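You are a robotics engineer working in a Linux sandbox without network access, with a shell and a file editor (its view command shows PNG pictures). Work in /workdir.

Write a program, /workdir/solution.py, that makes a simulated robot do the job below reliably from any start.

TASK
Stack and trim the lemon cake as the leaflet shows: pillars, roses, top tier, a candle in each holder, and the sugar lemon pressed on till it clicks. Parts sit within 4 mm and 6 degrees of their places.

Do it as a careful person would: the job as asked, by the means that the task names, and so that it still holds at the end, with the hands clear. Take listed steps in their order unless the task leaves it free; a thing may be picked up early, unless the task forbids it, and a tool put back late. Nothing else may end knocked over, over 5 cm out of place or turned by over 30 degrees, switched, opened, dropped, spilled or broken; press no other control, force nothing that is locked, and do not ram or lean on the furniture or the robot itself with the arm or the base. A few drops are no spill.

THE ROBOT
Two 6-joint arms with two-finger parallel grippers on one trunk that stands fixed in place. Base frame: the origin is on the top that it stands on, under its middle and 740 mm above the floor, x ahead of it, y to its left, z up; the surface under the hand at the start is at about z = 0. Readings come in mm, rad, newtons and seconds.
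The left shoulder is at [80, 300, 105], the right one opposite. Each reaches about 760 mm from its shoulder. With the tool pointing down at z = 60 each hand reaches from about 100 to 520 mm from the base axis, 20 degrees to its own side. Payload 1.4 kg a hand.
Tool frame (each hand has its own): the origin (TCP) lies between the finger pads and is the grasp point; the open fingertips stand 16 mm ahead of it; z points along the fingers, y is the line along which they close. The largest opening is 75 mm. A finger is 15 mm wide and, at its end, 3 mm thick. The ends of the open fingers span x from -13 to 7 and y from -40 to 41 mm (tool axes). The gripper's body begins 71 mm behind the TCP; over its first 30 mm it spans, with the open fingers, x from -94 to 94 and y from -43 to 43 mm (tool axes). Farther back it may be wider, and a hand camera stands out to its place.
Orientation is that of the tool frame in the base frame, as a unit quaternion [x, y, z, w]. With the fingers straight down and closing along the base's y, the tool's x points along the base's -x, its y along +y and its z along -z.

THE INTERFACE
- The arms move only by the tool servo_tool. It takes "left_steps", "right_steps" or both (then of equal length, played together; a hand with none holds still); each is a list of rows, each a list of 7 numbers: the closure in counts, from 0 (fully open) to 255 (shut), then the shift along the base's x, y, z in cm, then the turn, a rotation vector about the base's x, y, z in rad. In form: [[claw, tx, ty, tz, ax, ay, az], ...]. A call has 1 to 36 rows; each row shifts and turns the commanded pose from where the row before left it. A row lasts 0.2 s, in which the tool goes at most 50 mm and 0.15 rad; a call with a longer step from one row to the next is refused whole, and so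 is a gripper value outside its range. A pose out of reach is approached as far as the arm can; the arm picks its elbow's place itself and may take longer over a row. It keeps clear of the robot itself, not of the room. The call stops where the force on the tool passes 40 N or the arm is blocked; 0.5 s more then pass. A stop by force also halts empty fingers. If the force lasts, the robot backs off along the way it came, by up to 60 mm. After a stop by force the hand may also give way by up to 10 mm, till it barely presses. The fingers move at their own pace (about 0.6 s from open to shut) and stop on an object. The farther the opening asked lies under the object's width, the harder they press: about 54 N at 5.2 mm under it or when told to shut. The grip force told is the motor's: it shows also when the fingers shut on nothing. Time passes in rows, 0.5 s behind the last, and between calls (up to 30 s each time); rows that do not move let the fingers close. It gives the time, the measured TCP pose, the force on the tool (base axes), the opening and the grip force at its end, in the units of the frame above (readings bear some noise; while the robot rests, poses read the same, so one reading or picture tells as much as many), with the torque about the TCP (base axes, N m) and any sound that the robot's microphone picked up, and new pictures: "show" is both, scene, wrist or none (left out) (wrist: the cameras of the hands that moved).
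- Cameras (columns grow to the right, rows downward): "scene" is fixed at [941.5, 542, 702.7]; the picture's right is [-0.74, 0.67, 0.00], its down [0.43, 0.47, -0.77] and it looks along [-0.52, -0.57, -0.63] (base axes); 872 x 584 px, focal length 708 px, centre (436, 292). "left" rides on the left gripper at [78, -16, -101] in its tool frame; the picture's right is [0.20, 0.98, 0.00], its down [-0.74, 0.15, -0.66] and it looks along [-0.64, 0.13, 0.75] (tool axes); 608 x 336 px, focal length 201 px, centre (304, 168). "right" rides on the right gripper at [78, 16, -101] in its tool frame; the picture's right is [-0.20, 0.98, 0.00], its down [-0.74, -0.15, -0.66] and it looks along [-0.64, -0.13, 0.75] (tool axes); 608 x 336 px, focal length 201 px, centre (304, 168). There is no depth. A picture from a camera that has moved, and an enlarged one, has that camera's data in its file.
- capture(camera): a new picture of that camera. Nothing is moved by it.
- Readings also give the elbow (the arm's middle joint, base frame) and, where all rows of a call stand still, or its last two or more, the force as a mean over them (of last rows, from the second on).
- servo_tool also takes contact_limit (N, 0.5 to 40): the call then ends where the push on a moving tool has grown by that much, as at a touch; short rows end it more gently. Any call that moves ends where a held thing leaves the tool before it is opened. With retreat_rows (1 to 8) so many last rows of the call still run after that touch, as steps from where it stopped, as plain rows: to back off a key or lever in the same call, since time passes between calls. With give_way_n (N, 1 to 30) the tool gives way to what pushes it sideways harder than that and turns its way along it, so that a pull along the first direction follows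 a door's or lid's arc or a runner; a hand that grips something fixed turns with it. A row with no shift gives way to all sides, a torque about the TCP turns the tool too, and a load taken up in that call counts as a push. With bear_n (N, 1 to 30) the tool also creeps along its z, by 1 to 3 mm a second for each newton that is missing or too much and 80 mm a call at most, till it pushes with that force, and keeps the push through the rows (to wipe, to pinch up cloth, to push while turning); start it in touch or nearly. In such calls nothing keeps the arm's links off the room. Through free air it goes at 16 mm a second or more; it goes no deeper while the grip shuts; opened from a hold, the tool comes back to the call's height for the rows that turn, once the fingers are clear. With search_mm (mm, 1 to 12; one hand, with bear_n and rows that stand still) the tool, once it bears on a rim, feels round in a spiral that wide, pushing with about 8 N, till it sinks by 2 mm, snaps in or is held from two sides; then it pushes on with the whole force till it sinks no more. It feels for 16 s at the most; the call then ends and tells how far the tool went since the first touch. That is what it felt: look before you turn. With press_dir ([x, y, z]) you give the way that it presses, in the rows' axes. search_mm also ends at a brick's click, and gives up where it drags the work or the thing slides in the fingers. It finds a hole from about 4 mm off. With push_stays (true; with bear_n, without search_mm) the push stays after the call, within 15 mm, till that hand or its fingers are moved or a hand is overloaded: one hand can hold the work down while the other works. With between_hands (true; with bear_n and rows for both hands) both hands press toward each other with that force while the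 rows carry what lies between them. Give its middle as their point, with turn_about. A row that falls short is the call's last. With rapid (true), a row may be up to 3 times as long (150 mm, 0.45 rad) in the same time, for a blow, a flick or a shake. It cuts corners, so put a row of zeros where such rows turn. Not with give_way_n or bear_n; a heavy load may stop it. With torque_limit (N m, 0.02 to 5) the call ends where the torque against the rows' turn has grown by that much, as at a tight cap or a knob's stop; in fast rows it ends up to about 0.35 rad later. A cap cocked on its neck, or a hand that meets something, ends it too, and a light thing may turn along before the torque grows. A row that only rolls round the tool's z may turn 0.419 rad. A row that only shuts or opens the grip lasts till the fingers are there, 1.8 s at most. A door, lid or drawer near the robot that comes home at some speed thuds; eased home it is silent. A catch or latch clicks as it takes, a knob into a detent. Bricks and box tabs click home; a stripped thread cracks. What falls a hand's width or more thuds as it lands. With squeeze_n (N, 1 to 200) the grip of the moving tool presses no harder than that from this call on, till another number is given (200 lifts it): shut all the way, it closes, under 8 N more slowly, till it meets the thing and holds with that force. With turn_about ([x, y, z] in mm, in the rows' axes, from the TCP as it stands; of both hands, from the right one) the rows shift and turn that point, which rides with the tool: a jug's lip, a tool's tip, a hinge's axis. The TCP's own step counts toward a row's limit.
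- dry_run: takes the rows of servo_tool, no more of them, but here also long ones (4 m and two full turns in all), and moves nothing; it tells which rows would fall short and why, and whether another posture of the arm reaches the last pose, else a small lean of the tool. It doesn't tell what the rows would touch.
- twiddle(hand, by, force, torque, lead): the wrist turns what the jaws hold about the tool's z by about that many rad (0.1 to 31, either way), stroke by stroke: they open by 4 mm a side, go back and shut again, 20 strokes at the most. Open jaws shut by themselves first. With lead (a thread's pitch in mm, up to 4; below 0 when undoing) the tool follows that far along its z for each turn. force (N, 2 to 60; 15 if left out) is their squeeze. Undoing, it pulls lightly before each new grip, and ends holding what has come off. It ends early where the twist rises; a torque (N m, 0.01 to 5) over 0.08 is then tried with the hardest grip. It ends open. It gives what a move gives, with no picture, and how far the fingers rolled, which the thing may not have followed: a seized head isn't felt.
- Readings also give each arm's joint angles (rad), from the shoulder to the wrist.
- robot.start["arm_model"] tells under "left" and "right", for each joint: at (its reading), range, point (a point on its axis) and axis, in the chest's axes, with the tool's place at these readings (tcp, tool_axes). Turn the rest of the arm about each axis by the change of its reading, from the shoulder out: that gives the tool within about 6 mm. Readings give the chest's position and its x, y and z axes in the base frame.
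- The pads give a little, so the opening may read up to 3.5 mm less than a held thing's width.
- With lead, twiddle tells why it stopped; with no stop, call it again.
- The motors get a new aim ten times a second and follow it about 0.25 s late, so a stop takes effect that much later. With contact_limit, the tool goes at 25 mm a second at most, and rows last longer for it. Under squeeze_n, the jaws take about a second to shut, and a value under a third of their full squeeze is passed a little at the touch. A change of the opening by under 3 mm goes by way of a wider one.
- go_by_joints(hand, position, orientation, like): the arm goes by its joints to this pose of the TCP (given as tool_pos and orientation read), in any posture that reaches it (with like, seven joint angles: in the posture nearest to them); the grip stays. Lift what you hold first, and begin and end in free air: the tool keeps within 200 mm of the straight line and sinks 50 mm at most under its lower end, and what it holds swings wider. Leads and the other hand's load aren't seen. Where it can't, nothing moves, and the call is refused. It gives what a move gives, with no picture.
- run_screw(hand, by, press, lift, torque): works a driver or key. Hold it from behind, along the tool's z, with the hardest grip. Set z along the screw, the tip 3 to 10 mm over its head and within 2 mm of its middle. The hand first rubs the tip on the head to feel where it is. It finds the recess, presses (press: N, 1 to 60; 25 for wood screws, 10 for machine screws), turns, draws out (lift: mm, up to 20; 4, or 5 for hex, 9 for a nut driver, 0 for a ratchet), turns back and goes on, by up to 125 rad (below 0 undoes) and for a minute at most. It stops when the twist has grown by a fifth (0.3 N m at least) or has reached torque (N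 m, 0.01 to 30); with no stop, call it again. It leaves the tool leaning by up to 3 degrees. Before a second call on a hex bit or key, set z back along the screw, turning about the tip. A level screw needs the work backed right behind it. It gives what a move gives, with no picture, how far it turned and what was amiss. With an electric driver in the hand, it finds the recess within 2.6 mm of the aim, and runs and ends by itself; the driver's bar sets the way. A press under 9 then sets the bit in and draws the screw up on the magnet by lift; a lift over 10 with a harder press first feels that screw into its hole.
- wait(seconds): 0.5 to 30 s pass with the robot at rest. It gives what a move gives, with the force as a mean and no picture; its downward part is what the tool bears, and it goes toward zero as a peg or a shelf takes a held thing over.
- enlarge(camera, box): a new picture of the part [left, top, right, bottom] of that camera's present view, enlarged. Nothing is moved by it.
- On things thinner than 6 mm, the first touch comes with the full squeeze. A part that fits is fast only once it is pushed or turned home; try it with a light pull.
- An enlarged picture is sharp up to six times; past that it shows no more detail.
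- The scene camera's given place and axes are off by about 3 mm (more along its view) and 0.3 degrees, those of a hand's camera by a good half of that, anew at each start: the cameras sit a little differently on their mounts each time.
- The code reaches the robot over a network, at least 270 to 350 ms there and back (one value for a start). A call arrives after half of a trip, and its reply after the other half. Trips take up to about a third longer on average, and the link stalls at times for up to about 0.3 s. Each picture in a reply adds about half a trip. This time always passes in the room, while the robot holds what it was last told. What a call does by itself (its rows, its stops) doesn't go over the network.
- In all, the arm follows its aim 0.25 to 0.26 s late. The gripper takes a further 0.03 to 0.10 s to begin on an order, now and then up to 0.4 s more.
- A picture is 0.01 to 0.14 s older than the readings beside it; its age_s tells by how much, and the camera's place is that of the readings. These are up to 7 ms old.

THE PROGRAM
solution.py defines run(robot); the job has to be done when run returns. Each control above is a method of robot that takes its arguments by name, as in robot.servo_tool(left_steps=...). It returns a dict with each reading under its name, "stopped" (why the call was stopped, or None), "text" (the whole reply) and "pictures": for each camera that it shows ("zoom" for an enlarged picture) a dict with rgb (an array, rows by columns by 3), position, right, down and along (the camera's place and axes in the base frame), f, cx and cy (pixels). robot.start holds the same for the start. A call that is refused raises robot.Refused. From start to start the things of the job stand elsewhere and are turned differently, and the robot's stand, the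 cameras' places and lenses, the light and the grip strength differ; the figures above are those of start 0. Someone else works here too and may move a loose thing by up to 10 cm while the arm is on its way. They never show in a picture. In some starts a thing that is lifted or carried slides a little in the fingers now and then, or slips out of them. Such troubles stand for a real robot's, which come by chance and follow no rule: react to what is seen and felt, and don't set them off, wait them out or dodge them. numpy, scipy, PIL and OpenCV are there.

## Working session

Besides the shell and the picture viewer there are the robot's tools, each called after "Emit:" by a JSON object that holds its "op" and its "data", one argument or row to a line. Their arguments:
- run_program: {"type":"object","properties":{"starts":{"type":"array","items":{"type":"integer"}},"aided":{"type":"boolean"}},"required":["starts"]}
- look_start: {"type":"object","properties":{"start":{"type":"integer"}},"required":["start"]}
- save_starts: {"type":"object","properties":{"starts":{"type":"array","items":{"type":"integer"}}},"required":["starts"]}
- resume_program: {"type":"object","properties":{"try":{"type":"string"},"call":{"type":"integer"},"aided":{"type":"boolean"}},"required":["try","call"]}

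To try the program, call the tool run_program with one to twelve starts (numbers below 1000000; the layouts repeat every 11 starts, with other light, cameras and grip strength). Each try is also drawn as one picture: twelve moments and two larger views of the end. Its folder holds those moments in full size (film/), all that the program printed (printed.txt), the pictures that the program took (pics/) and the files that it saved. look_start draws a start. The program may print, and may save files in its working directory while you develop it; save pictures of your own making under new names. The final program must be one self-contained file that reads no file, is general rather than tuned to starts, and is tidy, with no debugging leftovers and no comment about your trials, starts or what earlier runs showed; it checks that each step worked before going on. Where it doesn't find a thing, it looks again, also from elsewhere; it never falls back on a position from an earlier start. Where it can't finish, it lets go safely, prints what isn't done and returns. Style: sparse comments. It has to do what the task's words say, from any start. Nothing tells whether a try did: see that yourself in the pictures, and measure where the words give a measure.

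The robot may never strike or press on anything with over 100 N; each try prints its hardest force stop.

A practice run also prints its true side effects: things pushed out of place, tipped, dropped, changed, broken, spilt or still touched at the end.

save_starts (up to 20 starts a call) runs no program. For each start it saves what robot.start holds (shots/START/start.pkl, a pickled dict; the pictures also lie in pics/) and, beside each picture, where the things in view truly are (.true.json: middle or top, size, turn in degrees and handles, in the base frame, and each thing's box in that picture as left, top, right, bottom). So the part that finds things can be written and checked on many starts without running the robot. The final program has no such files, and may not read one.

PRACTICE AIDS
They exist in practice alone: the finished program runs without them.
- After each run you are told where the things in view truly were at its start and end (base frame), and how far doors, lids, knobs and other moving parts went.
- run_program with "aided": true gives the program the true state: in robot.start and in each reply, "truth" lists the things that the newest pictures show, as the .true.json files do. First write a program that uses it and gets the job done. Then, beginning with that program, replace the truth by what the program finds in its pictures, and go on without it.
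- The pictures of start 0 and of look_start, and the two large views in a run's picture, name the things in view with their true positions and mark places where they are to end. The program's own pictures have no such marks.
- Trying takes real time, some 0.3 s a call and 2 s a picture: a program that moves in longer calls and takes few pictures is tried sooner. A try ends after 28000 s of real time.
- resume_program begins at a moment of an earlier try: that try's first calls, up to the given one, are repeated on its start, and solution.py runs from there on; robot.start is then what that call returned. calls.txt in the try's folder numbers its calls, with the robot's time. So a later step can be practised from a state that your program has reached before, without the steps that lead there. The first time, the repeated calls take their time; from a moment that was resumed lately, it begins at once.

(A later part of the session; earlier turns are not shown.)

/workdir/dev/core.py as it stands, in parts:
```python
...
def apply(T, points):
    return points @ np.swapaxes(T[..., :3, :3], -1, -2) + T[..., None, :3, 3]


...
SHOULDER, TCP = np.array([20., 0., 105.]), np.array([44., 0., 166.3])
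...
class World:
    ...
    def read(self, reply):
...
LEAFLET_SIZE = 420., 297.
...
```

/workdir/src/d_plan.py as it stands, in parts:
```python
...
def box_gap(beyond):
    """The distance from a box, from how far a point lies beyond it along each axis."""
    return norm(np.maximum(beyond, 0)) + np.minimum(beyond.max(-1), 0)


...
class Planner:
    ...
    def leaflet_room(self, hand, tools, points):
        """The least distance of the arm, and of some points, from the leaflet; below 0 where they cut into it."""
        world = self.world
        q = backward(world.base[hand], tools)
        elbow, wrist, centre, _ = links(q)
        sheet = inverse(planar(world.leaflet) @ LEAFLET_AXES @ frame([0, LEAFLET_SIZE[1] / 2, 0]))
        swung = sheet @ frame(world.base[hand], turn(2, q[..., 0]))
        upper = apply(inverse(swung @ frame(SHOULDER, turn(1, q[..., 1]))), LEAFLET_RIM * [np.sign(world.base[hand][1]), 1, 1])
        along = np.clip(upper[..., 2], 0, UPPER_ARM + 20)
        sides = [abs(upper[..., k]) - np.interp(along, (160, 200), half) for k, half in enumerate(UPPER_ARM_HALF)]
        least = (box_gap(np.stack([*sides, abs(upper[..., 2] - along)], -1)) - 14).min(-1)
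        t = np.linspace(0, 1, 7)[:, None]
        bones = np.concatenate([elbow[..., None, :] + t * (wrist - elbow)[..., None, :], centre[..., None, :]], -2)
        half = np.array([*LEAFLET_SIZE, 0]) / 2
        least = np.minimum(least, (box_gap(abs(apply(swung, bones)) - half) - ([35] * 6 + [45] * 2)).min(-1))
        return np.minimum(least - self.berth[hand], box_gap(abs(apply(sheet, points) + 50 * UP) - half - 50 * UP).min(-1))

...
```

```bash
cd /workdir && cat src/b_world.py
```

```text
# ---------------------------------------------------------------- pictures

HUES = {'yellow': (50, 10), 'wood': (31, 9), 'pink': (350, 26), 'teal': (162, 32), 'blue': (215, 24), 'green': (90, 30)}


def likeness(colour, rgb):
    """How much pixels look like a colour, from 0 to 1."""
    hsv = cv2.cvtColor(np.float32(rgb).reshape(1, -1, 3) / 255, cv2.COLOR_RGB2HSV)[0].T.reshape((3,) + rgb.shape[:-1])
    if colour == 'white':
        return np.interp(hsv[1], [.2, .42, .7], [1, .25, .1]) * np.clip((hsv[2] - .15) / .2, 0, 1)
    middle, width = HUES[colour]
    off = (hsv[0] - middle + 180) % 360 - 180
    return np.exp(-(off / width) ** 4) * np.clip((hsv[1] - .15) / .12, 0, 1) * np.clip((hsv[2] - .04) / .08, 0, 1)


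def project(picture, seen):
    """Pixels of points given in the camera's axes."""
    return picture['f'] * seen[..., :2] / np.maximum(seen[..., 2:], 1) + [picture['cx'] - .5, picture['cy'] - .5]


def sample(image, pixels):
    pixels = np.float32(pixels)
    return cv2.remap(image, pixels[..., 0], pixels[..., 1], cv2.INTER_LINEAR, borderMode=cv2.BORDER_REPLICATE)


def in_picture(picture, pixels, margin):
    return np.all((pixels > margin) & (pixels < np.array(picture['rgb'].shape[1::-1]) - margin - 1), axis=-1)


def outline(picture, piece, T):
    """Evenly spread points of a piece's outline, in the camera's axes, and their outward directions."""
    seen = apply(T, piece.points)
    seen = seen[seen[:, 2] > 8]
    if len(seen) < 3:
        return None
    pixels = project(picture, seen)
    hull = cv2.convexHull(np.float32(pixels), returnPoints=False)[:, 0]
    after = np.roll(hull, -1)
    step = pixels[after] - pixels[hull]
    length = norm(step)
    ends = np.cumsum(length)
    spacing = np.clip(ends[-1] / 40, 3, 12)
    marks = np.arange(spacing / 2, min(ends[-1], 6e4), spacing)
    k = np.searchsorted(ends, marks)
    a, b = seen[hull[k]], seen[after[k]]
    t = (1 - (ends[k] - marks) / length[k])[:, None]
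    t = t / b[:, 2:] / (t / b[:, 2:] + (1 - t) / a[:, 2:])
    return a + t * (b - a), step[k, ::-1] * [1, -1] / length[k, None], pixels.min(0), pixels.max(0)


def hidden_by(piece, T, seen):
    """Which of the points lie behind or inside a piece."""
    normals = piece.faces[:, :3] @ T[:3, :3].T
    offset = piece.faces[:, 3] - normals @ T[:3, 3]
    rate = seen @ normals.T
    cross = -offset / np.where(abs(rate) < 1e-9, 1e-9, rate)
    enter, leave = np.where(rate < 0, cross, 0).max(1), np.where(rate >= 0, cross, 9).min(1)
    return (enter < leave) & (enter < 1 - .2 / norm(seen))


def edge_profiles(picture, pixels, normals, colours, reach):
    """Per outline point, how well an edge of its colour fits at each step along its normal, and where exactly."""
    image = cv2.GaussianBlur(np.float32(picture['rgb']), (0, 0), .8)
    steps = np.arange(-reach - 3, reach + 4.)
    line = pixels[:, None] + steps[:, None] * normals[:, None]
    rgb = sum(sample(image, line + k * normals[:, None, ::-1] * [1, -1]) for k in (-1, 0, 1)) / 3
    slope = norm(rgb[:, 4:-2] - rgb[:, 2:-4]) / 2
    before, after = np.roll(slope, 1, 1), np.roll(slope, -1, 1)
    peak = (slope >= before) & (slope > after) & in_picture(picture, line[:, 3:-3], 2)
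    where = steps[3:-3] + np.clip((after - before) / (4 * slope - 2 * before - 2 * after + 1e-6), -.5, .5)
    fit = peak * slope ** 2 / (slope ** 2 + 20)
    for colour in set(colours):
        rows = colours == colour
        if colour == 'dark':
            light = rgb[rows].sum(-1) + 15
            fit[rows] *= np.clip(4 * (1 - light[:, :-6] / light[:, 6:]), 0, 1)
        else:
            like = likeness(colour, rgb[rows])
            fit[rows] *= like[:, :-6] * (1 - .7 * like[:, 6:])
    return fit, where


def best_shift(fit, A, rng):
    """The draw `a` of unit Gaussians whose outline shifts `A @ a` meet the most edges."""
    left, size, right = np.linalg.svd(A, full_matrices=False)
    keep = size > .3 * np.sqrt(len(A)) * min(1, size[0] / np.sqrt(len(A)) / 3)
    B, reach = (left * size)[:, keep], fit.shape[1] // 2
    mean, spread = np.zeros(keep.sum()), 1.3 * np.eye(keep.sum())
    blur = max(1.2, norm(B).mean() / 4)
    gaps = np.subtract.outer(np.arange(fit.shape[1]), np.arange(fit.shape[1]))
    rows = np.arange(len(B)) * fit.shape[1]
    for stage in range(9):
        soft = np.minimum(fit @ np.exp(-.5 * (gaps / blur) ** 2), 1).ravel()
        draws = mean + rng.normal(size=(2500 if stage == 0 else 500, len(mean))) @ spread
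        draws[0] = mean
        at = np.clip(np.rint(draws @ B.T).astype(int) + reach, 0, 2 * reach)
        score = soft[at + rows].mean(1) * 80 - .5 * (draws ** 2).sum(1)
        elite = draws[np.argsort(-score)[:40]]
        mean = elite[0]
        spread = (elite - elite.mean(0)) / np.sqrt(len(elite))
        spread = 1.2 * np.linalg.cholesky(spread.T @ spread + 1e-6 * np.eye(len(mean))).T
        blur = max(1.2, blur * .75)
    return mean @ right[keep]


# ---------------------------------------------------------------- the estimate

def six(shift, angle):
    return [shift] * 3 + [angle] * 3


ARM_DOUBT = [.004, .008, .008, .045, .015, .045] + [.018] * 4 + [.001]
WOBBLE = np.array(six(.7, .004))
WRIST_SHIFT = np.array([[255., 0, 0], [0, -166, 0], [0, -44, 0]])
BACKLASH = .0023
GIVE = 1.


class World:
    """Where everything is: one Gaussian estimate, improved by the outlines in each picture."""

    def __init__(self, start):
        self.base = {h: np.array(start['arm_model'][h]['point'][0], float) * [1, 1, 0] for h in HANDS}
        doubts = {'scene': [3, 3, 7, .005, .005, .005], 'lean': six(1, .01)}
        doubts.update({name: [1, 1, .01] for name in ('cake', 'tray', 'block', 'tier', 'lemon', 'stray')})
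        for h in HANDS:
            doubts.update({('arm', h): ARM_DOUBT, ('foot', h): [4, 4, 2, .007, .007, .001], ('wobble', h): WOBBLE,
                           ('mount', h): six(1.5, .003), ('held', h): six(1, .01)})
        ends = np.cumsum([len(d) for d in doubts.values()])
        self.at = {key: slice(end - len(d), end) for (key, d), end in zip(doubts.items(), ends)}
        self.x, self.P = np.zeros(ends[-1]), np.diag(np.concatenate(list(doubts.values())) ** 2)
        self.rng = np.random.default_rng(0)
        self.q, self.width, self.slack = {}, {}, {h: 0. for h in HANDS}
        self.held = {}
        self.leaflet = self.askew = self.lost = None
        self.stock = {'pillar': [Slot('pillar', 'block', p, 30) for p in PILLAR_STOCK],
                      'rose': [Slot('rose', 'tray', p, 18) for p in ROSE_STOCK],
                      'tier': [Slot('tier', 'block', TIER_STOCK, 12)],
                      'holder': [Slot('holder', 'tray', p, 18) for p in HOLDER_STOCK],
                      'candle': [Slot('candle', 'tray', p, 19) for p in CANDLE_STOCK],
                      'lemon': [Slot('lemon', 'block', LEMON_STOCK, 12)]}
        self.goal = {'pillar': [Slot('pillar', 'cake', p, 30) for p in PILLAR_HOLES],
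                     'rose': [Slot('rose', 'cake', p, 18) for p in ROSE_HOLES],
                     'tier': [Slot('tier', 'cake', (66 + PILLAR_HEIGHT) * UP, TIER_PEG)],
                     'holder': [Slot('holder', 'tier', p, 18) for p in HOLDER_HOLES],
                     'candle': [Slot('candle', 'tier', p + CUP_FLOOR * UP, 13 - CUP_FLOOR) for p in HOLDER_HOLES],
                     'lemon': [Slot('lemon', 'tier', (TIER_TOP + POST_TOP) * UP, 11)]}
        for kind, below in (('tier', 'pillar'), ('holder', 'tier'), ('candle', 'holder'), ('lemon', 'tier')):
            for k, slot in enumerate(self.goal[kind]):
                slot.rests_on = self.goal[below][k:k + 1] if kind == 'candle' else self.goal[below]
        self.read(start)

    def slots(self, kind=None):
        return [s for k in self.stock if kind in (None, k) for s in self.stock[k] + self.goal[k]]

    def home(self, kind):
        """The slot that the tier, or the lemon, is in."""
        return next((slot for slot in self.slots(kind) if slot.filled), self.stock[kind][0])

    def save(self):
        return self.x.copy(), self.P.copy()

    def restore(self, saved):
        self.x, self.P = saved[0].copy(), saved[1].copy()

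    def reset(self, key, value, doubt):
        k = self.at[key]
        self.x[k], self.P[k], self.P[:, k] = value, 0, 0
        self.P[k, k] = np.diag(np.square(doubt))

    def loosen(self, key, doubt):
        self.P[self.at[key], self.at[key]] += np.diag(np.square(doubt))

    def loosen_grip(self, hand, amount):
        """Allows for a held part having slid or swung between the pads."""
        T = self.in_hand(hand)
        slides = np.diag([1.5, .2, 1.5, .008, .05, .008]) * amount
        shifts, turns = slides[:, :3] + np.cross(slides[:, 3:], T[:3, 3] - 6 * UP), slides[:, 3:]
        root = np.c_[shifts @ T[:3, :3], turns @ T[:3, :3]]
        self.P[self.at['held', hand], self.at['held', hand]] += root.T @ root

    def read(self, reply):
        for h in HANDS:
            axes = Rotation.from_quat(reply[h + '_orientation']).as_matrix()
            q = backward(self.base[h], frame(reply[h + '_tool_pos'], axes))
            step = q - self.q.get(h, q)
            self.q[h], self.width[h] = q, reply[h + '_grip_width']
            self.slack[h] = np.clip(self.slack[h] + step[0] / BACKLASH, -1, 1)
            k, kept = self.at['wobble', h], np.exp(-norm(step) / .6)
            self.x[k] *= kept
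            self.P[k] *= kept
            self.P[:, k] *= kept
            self.loosen(('wobble', h), WOBBLE * np.sqrt(1 - kept ** 2))

    def bent(self, hand, q, x):
        """The true joint angles for those that the motors read."""
        e = x[..., self.at['arm', hand]]
        true = q + e[..., :6]
        true[..., 1:5] += e[..., 6:10] * weight_arms(q)
        true[..., 0] -= (BACKLASH + e[..., 10]) * self.slack[hand]
        return true

    def foot(self, hand, x):
        """Where the arm seems to stand: its readings are shifted so that the wrist's offsets hardly move the TCP."""
        wrist = x[..., self.at['arm', hand]][..., 3:6]
        return frame(self.base[hand] + wrist @ WRIST_SHIFT) @ nudge(x[..., self.at['foot', hand]])

    def tool(self, hand, x=None, q=None):
        """The true tool frame, now or at other motor readings."""
        x = self.x if x is None else x
        q = self.q[hand] if q is None else q
        return self.foot(hand, x) @ forward(np.zeros(3), self.bent(hand, q, x)) @ nudge(x[..., self.at['wobble', hand]])

    def joints(self, hand, T):
        """The motor readings at which the tool truly stands at T."""
        wobble = nudge(self.x[self.at['wobble', hand]])
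        q = true = backward(np.zeros(3), inverse(self.foot(hand, self.x)) @ T @ inverse(wobble))
        for _ in range(3):
            q = q + true - self.bent(hand, q, self.x)
        slack = np.clip(self.slack[hand] + (q[..., 0] - self.q[hand][0]) / .0015, -1, 1)
        q[..., 0] += BACKLASH * (slack - self.slack[hand])
        return q

    def lens(self, hand, x=None):
        """A hand's camera in its tool frame."""
        return camera_mount(hand) @ nudge((self.x if x is None else x)[..., self.at['mount', hand]])

    def camera(self, name, picture, x=None):
        x = self.x if x is None else x
        if name in HANDS:
            return self.tool(name, x) @ self.lens(name, x)
        axes = np.array([picture['right'], picture['down'], picture['along']]).T
        return frame(picture['position'], axes) @ nudge(x[..., self.at['scene']])

    def in_hand(self, hand, x=None):
        """The held part in the tool frame."""
        x = self.x if x is None else x
        return self.lens(hand, x) @ self.held[hand][1] @ nudge(x[..., self.at['held', hand]])

    def take(self, hand, kind, grip, doubt):
        self.held[hand] = kind, inverse(self.lens(hand)) @ grip
        self.reset(('held', hand), 0, doubt)

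    def pose(self, thing, x=None):
        """The frame of a carrier, of the part in a slot, of a hand's fingers or of what it holds."""
        x = self.x if x is None else x
        if isinstance(thing, Slot):
            T = self.pose(thing.carrier, x) @ thing.local
            if thing is self.askew:
                return T @ nudge(x[..., self.at['lean']])
            return T @ planar(x[..., self.at[thing.kind]]) if thing.filled and thing.kind in self.at else T
        if thing in ('tier', 'lemon'):
            return self.pose(self.home(thing), x)
        if thing in HANDS:
            return self.tool(thing, x)
        if thing == 'room':
            return frame(np.zeros(x.shape[:-1] + (3,)))
        if isinstance(thing, tuple):
            return self.tool(thing[1], x) @ self.in_hand(thing[1], x)
        return planar(x[..., self.at[thing]])

    def belongs(self, thing, key):
        """Whether a thing is, or sticks in, the one called `key`."""
        if not isinstance(thing, Slot) or key in (thing, thing.kind):
            return thing == key or isinstance(thing, Slot)
        if thing.carrier == 'block' and thing.kind in self.at:
            return False
        return thing.carrier == key or thing.carrier == 'tier' and self.belongs(self.home('tier'), key)

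    def share(self, seen, key):
        """The share of a thing's outline that a picture showed, and how many of its points were in view."""
        found = np.array([seen[thing] for thing in seen if self.belongs(thing, key)] + [(0, 0)])
        return found[:, 0] @ found[:, 1] / max(1, found[:, 1].sum()), found[:, 1].sum()

    def arm_pieces(self, hand):
        """Rough hulls of an arm, for what it hides."""
        q, half = self.q[hand], self.width[hand] / 2
        joints = apply(frame(self.base[hand], turn(2, q[0])), np.array([SHOULDER, *links(q)[:3]]))
        ball = np.vstack([ring(45, 6, 22), ring(45, 6, -22), [(0, 0, 50), (0, 0, -50)]])
        hulls = [np.vstack([a + ball, b + ball]) for a, b in zip(joints, joints[1:])]
        finger = np.vstack([grid((back, 9), (half - 1, half + thick), [z])
                            for z, back, thick in ((18, -8, 5), (-40, -60, 20), (-66, -96, 27))])
        boxes = [finger, finger * [1, -1, 1], grid((-98, 12), (-60, 60), (-62, -170)),
                 grid((0, 108), (-35, 35), (-92, -132))]
        hulls += [apply(self.tool(hand), points) for points in boxes]
        return [Piece(None, 1, points, points) for points in hulls]

    def things(self, camera=None):
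        found = [(name, SHAPES[name]) for name in ('cake', 'tray', 'block')]
        found += [(slot, SHAPES[slot.kind]) for slot in self.slots() if slot.filled]
        found += [(('held', h), SHAPES[kind]) for h, (kind, _) in self.held.items() if camera in (h, 'scene')]
        if camera == 'scene':
            found.append(('room', self.arm_pieces('left') + self.arm_pieces('right')))
        if camera in HANDS:
            found.append((camera, finger_pieces(self.width[camera] + (GIVE if camera in self.held else 0))))
        return found

    def outlines(self, name, picture, x, things, clip=True):
        """The outline points that a camera should see, each with its thing and piece."""
        view = inverse(self.camera(name, picture, x))
        drawn = []
        for index, (thing, pieces) in enumerate(things):
            T = view @ self.pose(thing, x)
            for piece in pieces:
                line = outline(picture, piece, T)
                if line and (not clip or np.all(line[3] > 0) and np.all(line[2] < picture['rgb'].shape[1::-1])):
                    drawn.append((index, piece, T, line))
        if not drawn:
            return None
        owner = np.concatenate([np.full(len(d[3][0]), k) for k, d in enumerate(drawn)])
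        seen, normals = (np.vstack([d[3][k] for d in drawn]) for k in (0, 1))
        pixels = project(picture, seen)
        colours = np.array([d[1].colour or '' for d in drawn])[owner]
        keep = in_picture(picture, pixels, 3 if clip else -300) & (colours != '')
        inner = seen - np.c_[normals, np.zeros(len(seen))] * seen[:, 2:] / picture['f']
        for k, (_, piece, T, (_, _, low, high)) in enumerate(drawn):
            near = keep & (owner != k) & np.all((pixels > low - 2) & (pixels < high + 2), axis=1)
            if piece.faces is not None and near.any():
                flat = np.array([d[1].faces is None for d in drawn])[owner[near]]
                keep[near] = ~hidden_by(piece, T, np.where(flat[:, None], seen[near], (seen[near] + inner[near]) / 2))
        if keep.sum() < 12:
            return None
        owner = owner[keep]
        thing, slop, size = np.array([(d[0], d[1].slop, d[1].size) for d in drawn])[owner].T
        return dict(seen=seen[keep], pixels=pixels[keep], normals=normals[keep], colours=colours[keep], owner=owner,
                    thing=thing.astype(int), slop=slop, size=size)

    def sensitivity(self, name, picture, x, root, things, lines):
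        """How far each outline point moves along its normal for each column of `root`."""
        states = np.vstack([x, x + 1e-3 * root.T])
        views = inverse(self.camera(name, picture, states))
        seen, normals = lines['seen'], lines['normals']
        pull = picture['f'] * np.c_[normals, -(normals * seen[:, :2]).sum(1) / seen[:, 2]] / seen[:, 2:]
        A = np.zeros((len(seen), root.shape[1]))
        for index in np.unique(lines['thing']):
            rows = lines['thing'] == index
            T = views @ self.pose(things[index][0], states)
            change = (T[1:] - T[0]) @ inverse(T[0]) * 1e3
            A[rows] = np.einsum('ni,sij,nj->ns', pull[rows], change[:, :3], np.c_[seen[rows], np.ones(rows.sum())])
        return A

    def observe(self, name, picture, only=None, search=True):
        """Fits the outlines to a picture; tells for each thing the share of its outline found, and its size."""
        if name in HANDS:
            self.loosen(('wobble', name), six(.15, .001))
        things = self.things(name)
        doubt = np.sqrt(np.diag(self.P))
        values, vectors = np.linalg.eigh(self.P / np.outer(doubt, doubt))
        root = doubt[:, None] * vectors * np.sqrt(np.maximum(values, 1e-12))
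        a = np.zeros(len(self.x))
        for sweep in range(0 if search else 1, 4):
            x = self.x + root @ a
            lines = self.outlines(name, picture, x, things)
            if lines is None:
                return {}
            A = self.sensitivity(name, picture, x, root, things, lines)
            slop = np.hypot(.3, lines['slop'] * picture['f'] / lines['seen'][:, 2])
            reach = int(np.clip(4 * np.percentile(norm(A), 90), 8, 150)) if sweep == 0 else 10
            fit, where = edge_profiles(picture, lines['pixels'], lines['normals'], lines['colours'], reach)
            fit *= np.array([only is None or self.belongs(thing, only) for thing, _ in things])[lines['thing'], None]
            counts = np.bincount(lines['owner'])[lines['owner']]
            if sweep == 0:
                riding = np.array([isinstance(thing, tuple) for thing, _ in things])[lines['thing']]
                fingers = np.array([thing in HANDS for thing, _ in things])[lines['thing']]
                free = np.eye(len(a))
                for rows in (fingers, ~riding & ~fingers, riding):
                    rows = np.flatnonzero(rows & (fit.max(1) > 0))
                    if len(rows) > 10:
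                        rows = self.rng.permutation(rows)[:300]
                        ahead = np.rint(A[rows] @ a).astype(int)
                        moved = fit[rows[:, None], np.clip(np.arange(fit.shape[1]) + ahead[:, None], 0, 2 * reach)]
                        a = a + free @ best_shift(moved, A[rows] @ free, self.rng)
                        known = A[rows] @ free / np.sqrt(len(rows)) * 3
                        free = free @ np.linalg.inv(np.linalg.cholesky(np.eye(len(a)) + known.T @ known)).T
                continue
            swell = (lines['owner'][:, None] == np.unique(lines['owner'])) * .7 * slop[:, None]
            A = np.c_[A, swell]
            b = start = np.r_[a, np.zeros(swell.shape[1])]
            for width in ((4, 3, 2), (2, 1.5, 1), (1, 1))[sweep - 1]:
                gate = np.hypot(width, 1.5 * slop)
                match = fit * np.exp(-.5 * ((where - (A @ (b - start))[:, None]) / gate[:, None]) ** 2)
                best = match.argmax(1)
                rows = np.arange(len(best))
                target, found = where[rows, best] + A @ start, match[rows, best]
                weight = found / (found + .25) * np.minimum(1, 8 / counts) / slop ** 2
                spread = np.linalg.inv(np.eye(len(b)) + A.T @ (weight[:, None] * A))
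                b = spread @ A.T @ (weight * target)
            a = b[:len(a)]
        self.x = self.x + root @ a
        self.P = root @ spread[:len(a), :len(a)] @ root.T
        self.last = lines, things, target - A @ b, found, norm(a)  # dev
        return {things[k][0]: ((found[lines['thing'] == k] > .1).mean(), (lines['thing'] == k).sum())
                for k in np.unique(lines['thing'])}
```

```bash
cd /workdir && cat src/c_survey.py src/f_sight.py; cat dev/log.py dev/off.py dev/troute.py dev/mock.py dev/build.sh dev/mk.sh
```

```text
# ---------------------------------------------------------------- finding things

LEAFLET_SIZE = 420., 297.
LEAFLET_DRAWINGS = [(-154, 220.5, 40, 30, 1), (100, 47.5, 34, 34, 1), (-103, 31.5, 28, 21, 1), (-103, 62.5, 14, 12, 1),
                    (150, 239.5, 12, 9, 1), (150, 202.5, 24, 18, .4), (50, 211.5, 31, 21, .4), (-52, 211.5, 29, 20, .4),
                    (49, 112.5, 20, 15, .4), (-52, 117.5, 23, 20, .4), (-153, 105.5, 27, 9, .4)]
LEAFLET_AXES = frame([0, 0, 3], np.array([[0, 1, 0], [-.5, 0, .866], [.866, 0, .5]]).T)


def colour_maps(picture):
    rgb = cv2.GaussianBlur(picture['rgb'], (0, 0), .7)
    maps = {colour: likeness(colour, rgb) for colour in (*HUES, 'white')}
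    around = cv2.morphologyEx(rgb[..., 0], cv2.MORPH_CLOSE, np.ones((41, 41), np.uint8))
    maps['dark'] = np.clip(3 * (.85 - rgb[..., 0] / (around + 1.)), 0, 1)
    return {colour: np.float32(m) for colour, m in maps.items()}


def find_leaflet(world, picture, guess=None):
    """The leaflet's place and turn from the pattern of its yellow drawings, and how well that fits."""
    rgb = np.float32(picture['rgb'])
    yellow = np.clip(((rgb[..., 0] + rgb[..., 1]) / 2 - rgb[..., 2]) / (rgb.max(-1) + 20) - .2, 0, .3)
    yellow = cv2.GaussianBlur(yellow * np.float32(likeness('yellow', rgb)), (0, 0), 1.5)
    view = inverse(world.camera('scene', picture))
    best, stages = guess, [(4, 3, 12), (1.3, 3, 7)]
    if guess is None:
        best, stages = np.array([280., 0, 0]), [(12, 11, 14)] + stages
    for size, count, spacing in stages:
        points = grid(np.arange(-204, 205, spacing), np.arange(12.5, 294, spacing), [0])
        pattern = np.max([depth * np.clip(.5 + b / 6 * (1 - norm((points[:, :2] - (u, v)) / (a, b))), 0, 1)
                          for u, v, a, b, depth in LEAFLET_DRAWINGS], 0)
        pattern = (pattern - pattern.mean()) / norm(pattern - pattern.mean())
        steps = np.arange(-count, count + 1) * size
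        places, scores = best + grid(steps, steps, steps[abs(steps) <= 5 * size] / 130), []
        for some in np.array_split(places, len(places) // 200):
            seen = sample(yellow, project(picture, apply(view @ planar(some) @ LEAFLET_AXES, points)))
            seen -= seen.mean(1, keepdims=True)
            scores.extend(seen @ pattern / (norm(seen) + 1e-6))
        best = places[np.argmax(scores)]
    return best, max(scores)


def sweep_place(world, name, picture, key, span, step, turns):
    """Tries a thing on a grid of places and turns around its estimate; keeps the one whose colours fit best."""
    alone = [(thing, pieces) for thing, pieces in world.things()
             if world.belongs(thing, key) or getattr(thing, 'carrier', None) == key]
    maps, camera = colour_maps(picture), world.camera(name, picture)
    steps = np.arange(-int(span / step), int(span / step) + 1) * step
    shifts = grid(steps, steps, [0])
    parent = world.pose(key)[:3, :3] @ turn(2, -world.x[world.at[key]][2])
    moves = (shifts @ parent.T @ camera[:3, :3]).astype(np.float32)
    best = -1, None
    for angle in turns:
        x = world.x.copy()
        x[world.at[key]] += 0, 0, angle
        lines = world.outlines(name, picture, x, alone, clip=False)
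        if lines is None:
            continue
        counts = np.bincount(lines['owner'])[lines['owner']]
        chosen = np.argsort(world.rng.exponential(size=len(counts)) * counts ** .3)
        chosen = chosen[lines['size'][chosen] > .7 * step][:200 if len(shifts) > 900 else 500]
        seen, size = lines['seen'][chosen], lines['size'][chosen, None]
        out = np.c_[lines['normals'][chosen], np.zeros(len(seen))]
        inner, outer = (project(picture, np.float32(seen + out * depth) + moves[:, None])
                        for depth in (-np.minimum(.8 * step, .7 * size), .8 * step))
        scores = np.zeros(len(shifts))
        for colour in set(lines['colours'][chosen]):
            cols = lines['colours'][chosen] == colour
            hit = sample(maps[colour], inner[:, cols]) * (1 - .8 * sample(maps[colour], outer[:, cols]))
            scores += (hit * in_picture(picture, inner[:, cols], 1)).sum(1) / len(seen)
        if scores.max() > best[0]:
            best = scores.max(), x[world.at[key]] + shifts[scores.argmax()]
    if best[1] is not None:
        world.x[world.at[key]] = best[1]
    return best[0]


def zoom_box(picture, pixels, most):
    """The smallest box of the picture's shape around some pixels, enlarged `most` times at most."""
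    size = np.array(picture['rgb'].shape[1::-1], float)
    low, high = np.clip([pixels.min(0), pixels.max(0)], 0, size)
    half = size / 2 * np.clip(((high - low) / size).max(), 1 / most, 1)
    middle = np.clip((low + high) / 2, half, size - half)
    return [int(round(v)) for v in (*(middle - half), *(middle + half))]


# ---------------------------------------------------------------- looking

class Sight:
    """Takes the pictures that keep the estimate right."""

    def __init__(self, robot, world):
        self.robot, self.world = robot, world
        self.wide = dict(robot.start['pictures'])
        self.leaflet_fit = 0

    def capture(self, name):
        self.wide[name] = self.robot.capture(camera=name)['pictures'][name]
        return self.wide[name]

    def zoom(self, name, points, most):
        pixels = project(self.wide[name], apply(inverse(self.world.camera(name, self.wide[name])), points))
        return self.robot.enlarge(camera=name, box=zoom_box(self.wide[name], pixels, most))['pictures']['zoom']

    def extent(self, key):
        if key in BOARDS:
            return apply(self.world.pose(key), grid(*(BOARDS[key] + [[-15, -15, 0], [15, 15, 50]]).T))
        radius, height = {'cake': (115, 130), 'tier': (75, 85), 'lemon': (60, 40)}[key]
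        return apply(self.world.pose(key), np.vstack([ring(radius, 8, 0), ring(radius / 2, 8, height)]))

    def follow_leaflet(self, picture):
        place, fit = find_leaflet(self.world, picture, self.world.leaflet)
        if fit < .85 * self.leaflet_fit:
            place, fit = find_leaflet(self.world, picture)
        note('leaflet', place, fit)  # dev
        if fit > .85 * self.leaflet_fit:
            self.world.leaflet, self.leaflet_fit = place, max(fit, self.leaflet_fit)

    def sweep(self, name, picture, key, span):
        turns = np.radians(np.arange(-40, 41, 10)) if key in BOARDS else [0]
        sweep_place(self.world, name, picture, key, span, 10, turns)

    def pin_down(self, name, key):
        """Refines a roughly known place in an enlarged picture; tells whether the thing is there."""
        world = self.world
        most, step = {'cake': (90, 4), 'tier': (45, 3), 'lemon': (0, 1)}.get(key, (10, 2))
        picture = self.zoom(name, self.extent(key), 5)
        sweep_place(world, name, picture, key, 15, 3, np.radians(np.arange(-most, most + 1, step)))
        sweep_place(world, name, picture, key, 3, 1, np.radians(np.arange(-2, 3)) if most else [0])
        world.reset(key, world.x[world.at[key]].copy(), [30, 30, .3 if most else .01])
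        share, amount = world.share(world.observe(name, picture, key, False), key)
        note('pin', name, key, share, amount, world.x[world.at[key]])  # dev
        return share > .6 and amount > 25

    def find(self, name, key):
        """Searches a camera's view for a thing that may have been moved; tells whether it was found."""
        saved = self.world.save()
        self.sweep(name, self.capture(name), key, 130)
        if self.pin_down(name, key):
            return True
        self.world.restore(saved)
        return False

    def moved(self):
        """The loose things that the scene camera does not see where they should be."""
        world, picture = self.world, self.capture('scene')
        self.follow_leaflet(picture)
        saved = world.save()
        seen = world.observe('scene', picture, search=False)
        world.restore(saved)
        keys = ['cake', 'tray', 'block'] + [kind for kind in ('tier', 'lemon') if world.stock[kind][0].filled]
        shares = {key: world.share(seen, key) for key in keys}
        note('check', ' '.join('%s %.2f/%d' % (key, *v) for key, v in shares.items()))  # dev
        return [key for key, (share, amount) in shares.items() if share < .55 and amount > 10]

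    def look(self, hand, slot, radius=45):
        """Improves the estimate from a hand's view of a slot; tells whether the part that it holds has slid."""
        world, T = self.world, self.world.pose(slot)
        around = ring(95 if slot.kind == 'tier' else radius, 8, -PILLAR_HEIGHT if slot in world.goal['tier'] else 0)
        points = [apply(T, np.vstack([around, (KINDS[slot.kind].height + 10) * UP])),
                  apply(world.tool(hand), grid([7], (-22, 22), (16, -10)))]
        picture = self.zoom(hand, np.vstack(points), 3.2)
        key = slot.kind if slot.filled and slot.kind in world.at else slot.carrier
        key = 'cake' if world.belongs(slot, 'cake') else key
        saved = world.save()
        for doubt in (0, 2, 5):
            world.restore(saved)
            world.loosen(('wobble', hand), six(doubt, .003 * doubt))
            world.loosen(key, np.array([1, 1, .01]) * doubt)
            prior = world.save()
            seen = world.observe(hand, picture)
            share, amount = world.share(seen, key)
            note('look', hand, share, amount, *world.share(seen, ('held', hand)), *world.share(seen, slot))  # dev
            if share > .6 or amount < 25:
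                return hand in world.held and self.slid(hand, slot, picture, prior, world.share(seen, ('held', hand)))
        world.restore(saved)
        raise Trouble(f'the {key} is not seen where it should be')

    def slid(self, hand, slot, picture, prior, found):
        """Tries whether a picture fits better if the held part has slid in the fingers."""
        world, kind = self.world, KINDS[slot.kind]

        def axis():
            return apply(inverse(world.lens(hand)) @ world.in_hand(hand), np.outer([kind.tip, kind.height], UP))
        steady, before = world.save(), axis()
        for amount in (2, 6) if found[0] < .5 else (2,):
            world.restore(prior)
            world.loosen_grip(hand, amount)
            share, count = world.share(world.observe(hand, picture), ('held', hand))
            shift = (norm(np.cross(before, axis())) / norm(before)).max()
            note('grip', *found, share, count, shift)  # dev
            if share > .55 and share * count > max(10, 1.03 * found[0] * found[1] + 3) and shift > 1:
                note('SLID', axis() - before)  # dev
                self.look_across(hand, slot)
                return norm(axis() - before).max() > 3
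        world.restore(steady)
        if found[0] < .35 and found[1] > 40:
            raise Trouble(f'the {slot.kind} is not seen in the fingers')
        return False

    def look_across(self, hand, slot, doubt=1.):
        """Adds the scene camera's view of a held part, which tells how far that is from the hand's camera."""
        world, held = self.world, ('held', hand)
        points = [apply(world.pose(held), part_points(slot.kind)), apply(world.pose(slot), ring(45, 8, -20))]
        picture = self.zoom('scene', np.vstack(points), 6)
        saved = world.save()
        before = world.pose(held)  # dev
        world.loosen_grip(hand, doubt)
        seen = world.observe('scene', picture)
        share, amount = world.share(seen, held)
        note('ACROSS', share, amount, (world.pose(held) - before) @ [0, 0, KINDS[slot.kind].tip, 1])  # dev
        if share < .55 or amount < 12:
            world.restore(saved)

    def astray(self, slots):
        """Those of some filled slots whose parts the scene camera does not see sitting home."""
        world, bad = self.world, []
        picture = self.zoom('scene', np.vstack([apply(world.pose(slot), part_points(slot.kind)) for slot in world.slots()
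                                                if slot.filled and world.belongs(slot, 'cake')]
                                               + [self.extent('cake')]), 6)
        saved = world.save()
        world.loosen('cake', [1, 1, .01])
        seen = world.observe('scene', picture)
        fitted = world.save()
        for slot in slots:
            world.askew = slot
            world.reset('lean', 0, [.5, .5, 5, .04, .04, .001])
            share, amount = world.share(world.observe('scene', picture, slot), slot)
            lean = world.x[world.at['lean']]
            note('INSPECT', slot, *world.share(seen, slot), share, amount, lean[:3], np.degrees(lean[3:5]))  # dev
            world.askew = None
            world.restore(fitted)
        world.restore(saved)
        return bad


import pickle, time, traceback, copy, os
np.set_printoptions(precision=2, suppress=True, linewidth=200)
_LOG = {'n': 0, 'calls': 0, 't': 0., 't0': time.time()}
def _w(*words):
    f = lambda w: '%.2f' % w if isinstance(w, float) else tag(w) if isinstance(w, Slot) else str(np.array(w)) if isinstance(w, (tuple, list)) else str(w)
    with open('log.txt', 'a') as o: o.write('%4d %5.0f %s\n' % (_LOG['calls'], _LOG['t'], ' '.join(map(f, words))))
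note = _w
_observe = World.observe
def _obs(self, name, picture, *a, **k):
    n = _LOG['n'] = _LOG['n'] + 1
    self.last = None
    if _LOG.get('pic') is not picture:
        _LOG['pic'], _LOG['k'] = picture, n
        cv2.imwrite('i%03d.png' % n, picture['rgb'][..., ::-1])
    before = copy.deepcopy(self)
    r = _observe(self, name, picture, *a, **k)
    cv2.imwrite('o%03d.jpg' % n, overlay(self, picture, str(n)))
    d = dict(before.__dict__); d['stock'] = {q: [s.filled for s in v] for q, v in d['stock'].items()}; d['goal'] = {q: [s.filled for s in v] for q, v in d['goal'].items()}; d.pop('rng'); d['askew'] = None; d['last'] = None
    pickle.dump((d, name, {q: v for q, v in picture.items() if q != 'rgb'}, _LOG['k'], [x for x in a if not isinstance(x, Slot)], self.x), open('s%03d.pkl' % n, 'wb'))
    _w('  obs', n, name, '%.1f' % self.last[4] if self.last else '-')
    return r
World.observe = _obs
_move = Arm.move
def _mv(self, path, speed, learn=1.):
    w, h = self.world, self.hand; q0 = w.q[h].copy(); sag = self.sag.copy()
    r = _move(self, path, speed, learn)
    T = forward(w.base[h], np.array([q0, path[-1], w.q[h]]))[:, :3, 3]
    f = lambda v, k='%.0f': ' '.join(k % x for x in v)
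    with open('moves.txt', 'a') as o:
        o.write('%d %s L%.1f | want %s | miss %s | dq %s | eq %s | sag %s | F %s\n' % (_LOG['calls'], h[0], learn, f(T[1] - T[0], '%.1f'), f(T[2] - T[1], '%.1f'), f((path[-1] - q0) * 1000), f((w.q[h] - path[-1]) * 1000), f(sag * 1000), f(self.reply[h + '_ft_force'])))
    return r
Arm.move = _mv
class _Counted:
    def __init__(s, r): s._r = r; s.start = r.start; s.Refused = r.Refused
    def __getattr__(s, n):
        def f(**k):
            r = getattr(s._r, n)(**k); _LOG['calls'] += 1; _LOG['t'] = r.get('time', _LOG['t'])
            extra = [l for l in r['text'].split('\n') if not l.startswith(('hardest press', 'stops so far', 'left_', 'right_', 'time', 'chest', 'left joints', 'right joints'))]
            if n == 'go_by_joints': _w('  REPLY anchored')
            if n == 'servo_tool' and (r['stopped'] or extra): _w('  REPLY', r['stopped'], ' | '.join(extra)[:300])
            return r
        return f
_run = run
def run(robot):
    try:
        _run(_Counted(robot))
    except Exception:
        _w(traceback.format_exc()); print(traceback.format_exc()[-150:])
    print('real %.0f s' % (time.time() - _LOG['t0']))
import sys,json,glob,pickle,time; sys.path.insert(0,'/workdir/dev')
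from core import *
exec(open('/workdir/dev/dbg.py').read())
np.set_printoptions(precision=2,suppress=True,linewidth=200)
def load(f):
    c={k:np.array(v) if isinstance(v,list) else v for k,v in json.load(open(f[:-4]+'.json')).items()}; c['rgb']=cv2.imread(f)[...,::-1].copy(); return c
def start(s): return pickle.load(open(f'/workdir/shots/{s}/start.pkl','rb'))
def truth(s):
    T=json.load(open(f'/workdir/shots/{s}/pics/000_scene.true.json'))['things']; g=lambda n:[t for t in T if t['name']==n]
    f=lambda n:np.r_[np.mean([t['centre'] for t in g(n)],0)[:2],np.radians(g(n)[0]['yaw'])]
    return dict(cake=f('bottom cake tier'),block=f('cake pillar'),tray=f('sugar rose'))
def fake(S,h,c,w):
    T=frame(c['position'],np.array([c['right'],c['down'],c['along']]).T)@inverse(camera_mount(h)); r=dict(S)
    r[h+'_tool_pos']=T[:3,3]; r[h+'_orientation']=Rotation.from_matrix(T[:3,:3]).as_quat(); r[h+'_grip_width']=w; return r
def sheet(ims,cols,out='/workdir/v/a.png'):
    h=max(i.shape[0] for i in ims); w=max(i.shape[1] for i in ims); M=np.zeros(((len(ims)+cols-1)//cols*h,cols*w,3),np.uint8)
    for k,i in enumerate(ims): M[k//cols*h:k//cols*h+i.shape[0],k%cols*w:k%cols*w+i.shape[1]]=i
    cv2.imwrite(out,M)
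def state(run,n,after=False):
    import os
    d=glob.glob(f'/workdir/runs/{run}*')[0]; W,name,pic,k,args,x=pickle.load(open(f'{d}/s{n:03d}.pkl','rb'))
    w=World(start(0)); stock,goal=W.pop('stock'),W.pop('goal'); w.__dict__.update(W)
    for mine,flags in ((w.stock,stock),(w.goal,goal)):
        for q in mine:
            for s,f in zip(mine[q],flags[q]): s.filled=f
    pic['rgb']=cv2.imread(f'{d}/i{k:03d}.png')[...,::-1].copy()
    if after: w.x=x
    return w,name,pic,args
# routes only, from the estimate after the bearings of a real run
from off import *
import core
def world_of(run):
    d=glob.glob(f'/workdir/runs/{run}*')[0]; n=None
    for l in open(d+'/log.txt'):
        x=l.split()
        if x[2]=='obs': n=int(x[3])
        if x[2]=='ROUTE': break
    w,_,_,_=state(run,n,True); w.last=None; return w
def margins(P,hand,slot,pitch,gap,heading=None):
    w=P.world; k=KINDS[slot.kind]; obs=P.obstacles(slot); c=P.stations(hand,slot,k.grip(np.array([pitch])),HEADINGS,k.width+gap,obs)[0]
    if slot.kind=='tier' and heading is None: return ''
    j=c.argmin() if heading is None else abs(HEADINGS-heading).argmin()
    T=raised(w.pose(slot)@planar([0,0,HEADINGS[j]])@inverse(k.grip(pitch)),np.array([0,.5,1])*(slot.depth+6)); f,b=(apply(T,p) for p in hand_points(hand,k.width+gap))
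    cl=min(P.room(f,obs,7).min(),P.room(b,obs).min()-3); lf=P.leaflet_room(hand,T,apply(T,hand_hull(hand,k.width+gap))).min(); q=w.joints(hand,T); m=np.minimum(q-JOINT_LOW,JOINT_HIGH-q).min()
    return ('c%.0f'%cl if cl<5 else '')+('L%.0f'%lf if lf<7 else '')+('j%.2f'%m if m<.08 else '')
def simulate(w,kinds=None):
    P=Planner(w); o=''; cost=[]; core.note=lambda *a: cost.append(a[3]) if a[0]=='ROUTE' else None
    for kind in w.goal:
        side=w.base['right' if w.stock[kind][0].carrier=='block' else 'left']
        goals=sorted(w.goal[kind],key=lambda s:-norm(w.pose(s)[:2,3]-side[:2]*[1,.4])); o+=' | '+kind[:3]
        for i,g in enumerate(goals):
            while not g.filled:
                later=goals[i+1:]; waiting=[s for s in later if s.filled]; src=waiting or [s for s in w.stock[kind] if s.filled]
                if kinds and kind not in kinds: src[0].filled=False; g.filled=True; break
                try: hand,s,t,p,h=P.route(src,g,[] if waiting else later)
                except Trouble: o+=' NONE'; src[0].filled=False; g.filled=True; break
                a=margins(P,hand,s,p,PICK_GAP,h); s.filled=False; b=margins(P,hand,t,p,DROP_GAP); t.filled=True
                o+=' %s%.0f'%(hand[0],np.degrees(p))+('(%.0f)'%cost[-1] if cost[-1]>12 else '')+('[%s>%s]'%(a,b) if a or b else '')+('' if t is g else '~')
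    return o
if __name__=='__main__':
    for n in sys.argv[2:]: print(n,simulate(world_of('017_start'+n),None if sys.argv[1]=='all' else sys.argv[1].split(',')),flush=True)
# ideal robot without pictures: checks the logic of Job
from off import *
import core
def pr(*w):
    if w[0] in ('ROUTE','TROUBLE','LOST','STRAY'): print(*[tag(x) if isinstance(x,Slot) else '%.1f'%x if isinstance(x,float) else x for x in w])
core.note=pr
class Robot:
    class Refused(Exception): pass
    def __init__(s,n):
        s.start=start(n); s.r={k:v for k,v in s.start.items() if k!='pictures'}; s.calls=0; s.drop=None
    def servo_tool(s,**k):
        s.calls+=1
        for h in HANDS:
            for row in k.get(h+'_steps',[]):
                s.r[h+'_tool_pos']=np.array(s.r[h+'_tool_pos'])+10*np.array(row[1:4])
                s.r[h+'_orientation']=(Rotation.from_rotvec(row[4:])*Rotation.from_quat(s.r[h+'_orientation'])).as_quat()
                s.r[h+'_grip_width']=75*(1-row[0]/255) if row[0]<255 else KINDS[s.job.errand.source.kind].width-1.5
                if s.drop and s.drop(s,h): s.r[h+'_grip_width']=0
        return dict(s.r,stopped=None,text='heard: snap')
def job(n):
    R=Robot(n); J=R.job=Job(R); T=truth(n); w=J.world
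    core.PLAY[:]=0
    def survey():
        for k in ('cake','tray','block'): w.reset(k,T[k],[1,1,.01])
        J.sight.follow_leaflet(R.start['pictures']['scene'])
    J.survey=survey; J.get_bearings=lambda h:None; S=J.sight
    S.look=S.look_across=S.zoom=lambda *a:None; S.moved=lambda:[]; S.astray=lambda s:[]
    return R,J
if __name__=='__main__':
    R,J=job(int(sys.argv[1])); t=time.time(); J.run(); print(R.calls,time.time()-t,[s.filled for k in J.world.goal.values() for s in k])
#!/bin/bash
# build.sh            -> clean solution.py (lines marked '# dev' left out)
# build.sh extras...  -> solution.py with the dev lines and the extras ; dev/core.py always has the dev lines
cd /workdir; cat src/[a-z]_*.py > dev/core.py; printf '\n\ndef note(*words):\n    pass\n' >> dev/core.py
if [ $# = 0 ]; then cat src/[a-z]_*.py | grep -v '  # dev$' > solution.py; else cat dev/core.py "$@" > solution.py; fi
#!/bin/bash
# mk.sh exp.py -> solution.py = program + exp (own run) + logging
cd /workdir; bash dev/build.sh "$@" dev/dbg.py dev/log.py
```

```bash
cd /workdir && python - <<'E'
s=open('src/d_plan.py').read()
old=s[s.index("        t = np.linspace(0, 1, 7)[:, None]\n        bones"):s.index("        return np.minimum(least - self.berth[hand]")]
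new='''        t, elbow = np.linspace(0, 1, 8)[:, None], elbow[..., None, :]
        bones = [elbow + .7 * t * (SHOULDER - elbow), elbow + t * (wrist[..., None, :] - elbow), centre[..., None, :]]
        half, radii = np.array([*LEAFLET_SIZE, 0]) / 2, [25] * 8 + [35] * 7 + [45] * 2
        least = np.minimum(least, (box_gap(abs(apply(swung, np.concatenate(bones, -2))) - half) - radii).min(-1))
'''
s=s.replace(old,new); open('src/d_plan.py','w').write(s)
E
bash dev/mk.sh; cd dev; for n in 33 34 35 36 37 39; do grep ROUTE ../runs/017_start$n*/log.txt | awk '{printf "%s%s ", substr($5,1,1), int($7)} END{print ""}'; done; (timeout 550 python troute.py all 33 34 35 36 37 > /tmp/r1.txt & timeout 550 python troute.py all 39 40 41 42 43 > /tmp/r2.txt; wait); cat /tmp/r1.txt /tmp/r2.txt
```

```text
r60 r45 r60 r45 l45 r55 l35 l45 r40 l25 l45 l30 r50 l55 l55 l35 l40 l50 l55 l40 l45 r55 
l55 r55 r55 l35 r50 l50 l50 l25 l55 l30 l30 r70 l45 l35 l40 l30 l45 l40 l45 l35 r65 
l60 r50 r50 l25 r50 l15 l20 l25 l30 l25 l25 r60 l25 l25 l30 l25 l30 l25 l30 l25 r60 
r55 l40 r50 r65 r45 l40 l50 l25 l40 l30 l35 r55 l45 l40 l45 l35 l50 l45 l45 l40 r60 
r50 r40 r50 r35 l55 r50 l50 l50 r40 l25 l45 l30 r50 l40 r50 l55 l40 l40 l55 l55 l45 l45 r55 
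r55 r40 r45 r30 l30 r60 l55 l40 r40 l25 l55 l40 r35 l45 l45 l35 l40 l45 l55 l40 l45 r45 
33  | pil r60[>L6] r50 r60 r45 | ros l45(21)~ r55(15)[>c2] l40(15)[>c3L3] l45~ r40 l25 l45 l30 | tie r55 | hol l55 l55 l40 l40 | can l50 l50 l40 l40 | lem r60
34  | pil l60[L6>] r60 r55~ l35 r55 | ros l50(19)[>c3L2] l55(22)~ r65(14)[>c3] l25 l55 l30 l30 | tie r70 | hol l55 l40 l45 l35 | can l50 l40 l45 l35 | lem r65[>L7]
35  | pil l60[L5>] r50 r55~ l25 r55 | ros l15 l20[>L4] l25 l30 l25[>j0.05] l25 | tie r65 | hol l25 l25 l30 l25 | can l30 l25 l30 l25 | lem r60
36  | pil r45~ l35 r55 r65[>L7] r45 | ros l40[>c3] l50[>c3] l25 l40[>c5] l30 l40 | tie r55 | hol l45 l40 l45 l35 | can l50 l45 l45 l40 | lem r60
37  | pil r50 r35 r50 r40 | ros l55(21)~ r50(13)[>c2] l35(22)~ r70(17)[>c3] l55~ r40 l30 l55 l35 | tie r50 | hol l45~ r45 l45~ r45 l45 l45 | can l55 l55 l45 l45 | lem r55
39  | pil r60 r45 r50 r40 | ros l30(30)~ l65(25)[>c0] l55(15)[>c2] l25(18)~ r40[c3L5>] l30 l-40(16)[>L6j0.02] l25 | tie r50 | hol l55 l55 l40 l40 | can l50 l50 l40 l40 | lem r60
40  | pil r45 r35 r40 r35 | ros l45(28)~ r40(22)[>c3L1] l55(19)[>c1L6] l45~ r40 l50 l45~ r40 l45 | tie r40 | hol l55~ r60 l55~ r40 l55[L4>] l50[>L2] | can l55~ r50 l55~ r40 l55 l55 | lem r50
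41  | pil r45 r35 r35 r25 | ros l45(18)~ r50(15)[>c3] l35(20)~ l70(14)[>c3] l45~ r35 l35 l40~ r40 l40 | tie r35 | hol l55 l45~ r45 l45 l55 | can l60 l60[>L5] l50 l55 | lem r45
42  | pil r45 r60[>L5] r40 r45 | ros l25(19)~ l65(14)[>c2] l45~ r40 l50[>c3] l45~ r40 l25 l40 | tie r50 | hol l45 l50 l35 l45 | can l45 l55 l40 l45 | lem r55
43  | pil l65[L5>] r50 r65 r45 | ros l50[>c3] l15 l40[>c5] l25 l25 l25 | tie r55 | hol l40 l40 l25 l30 | can l30 l40 l25 l25 | lem r60
```

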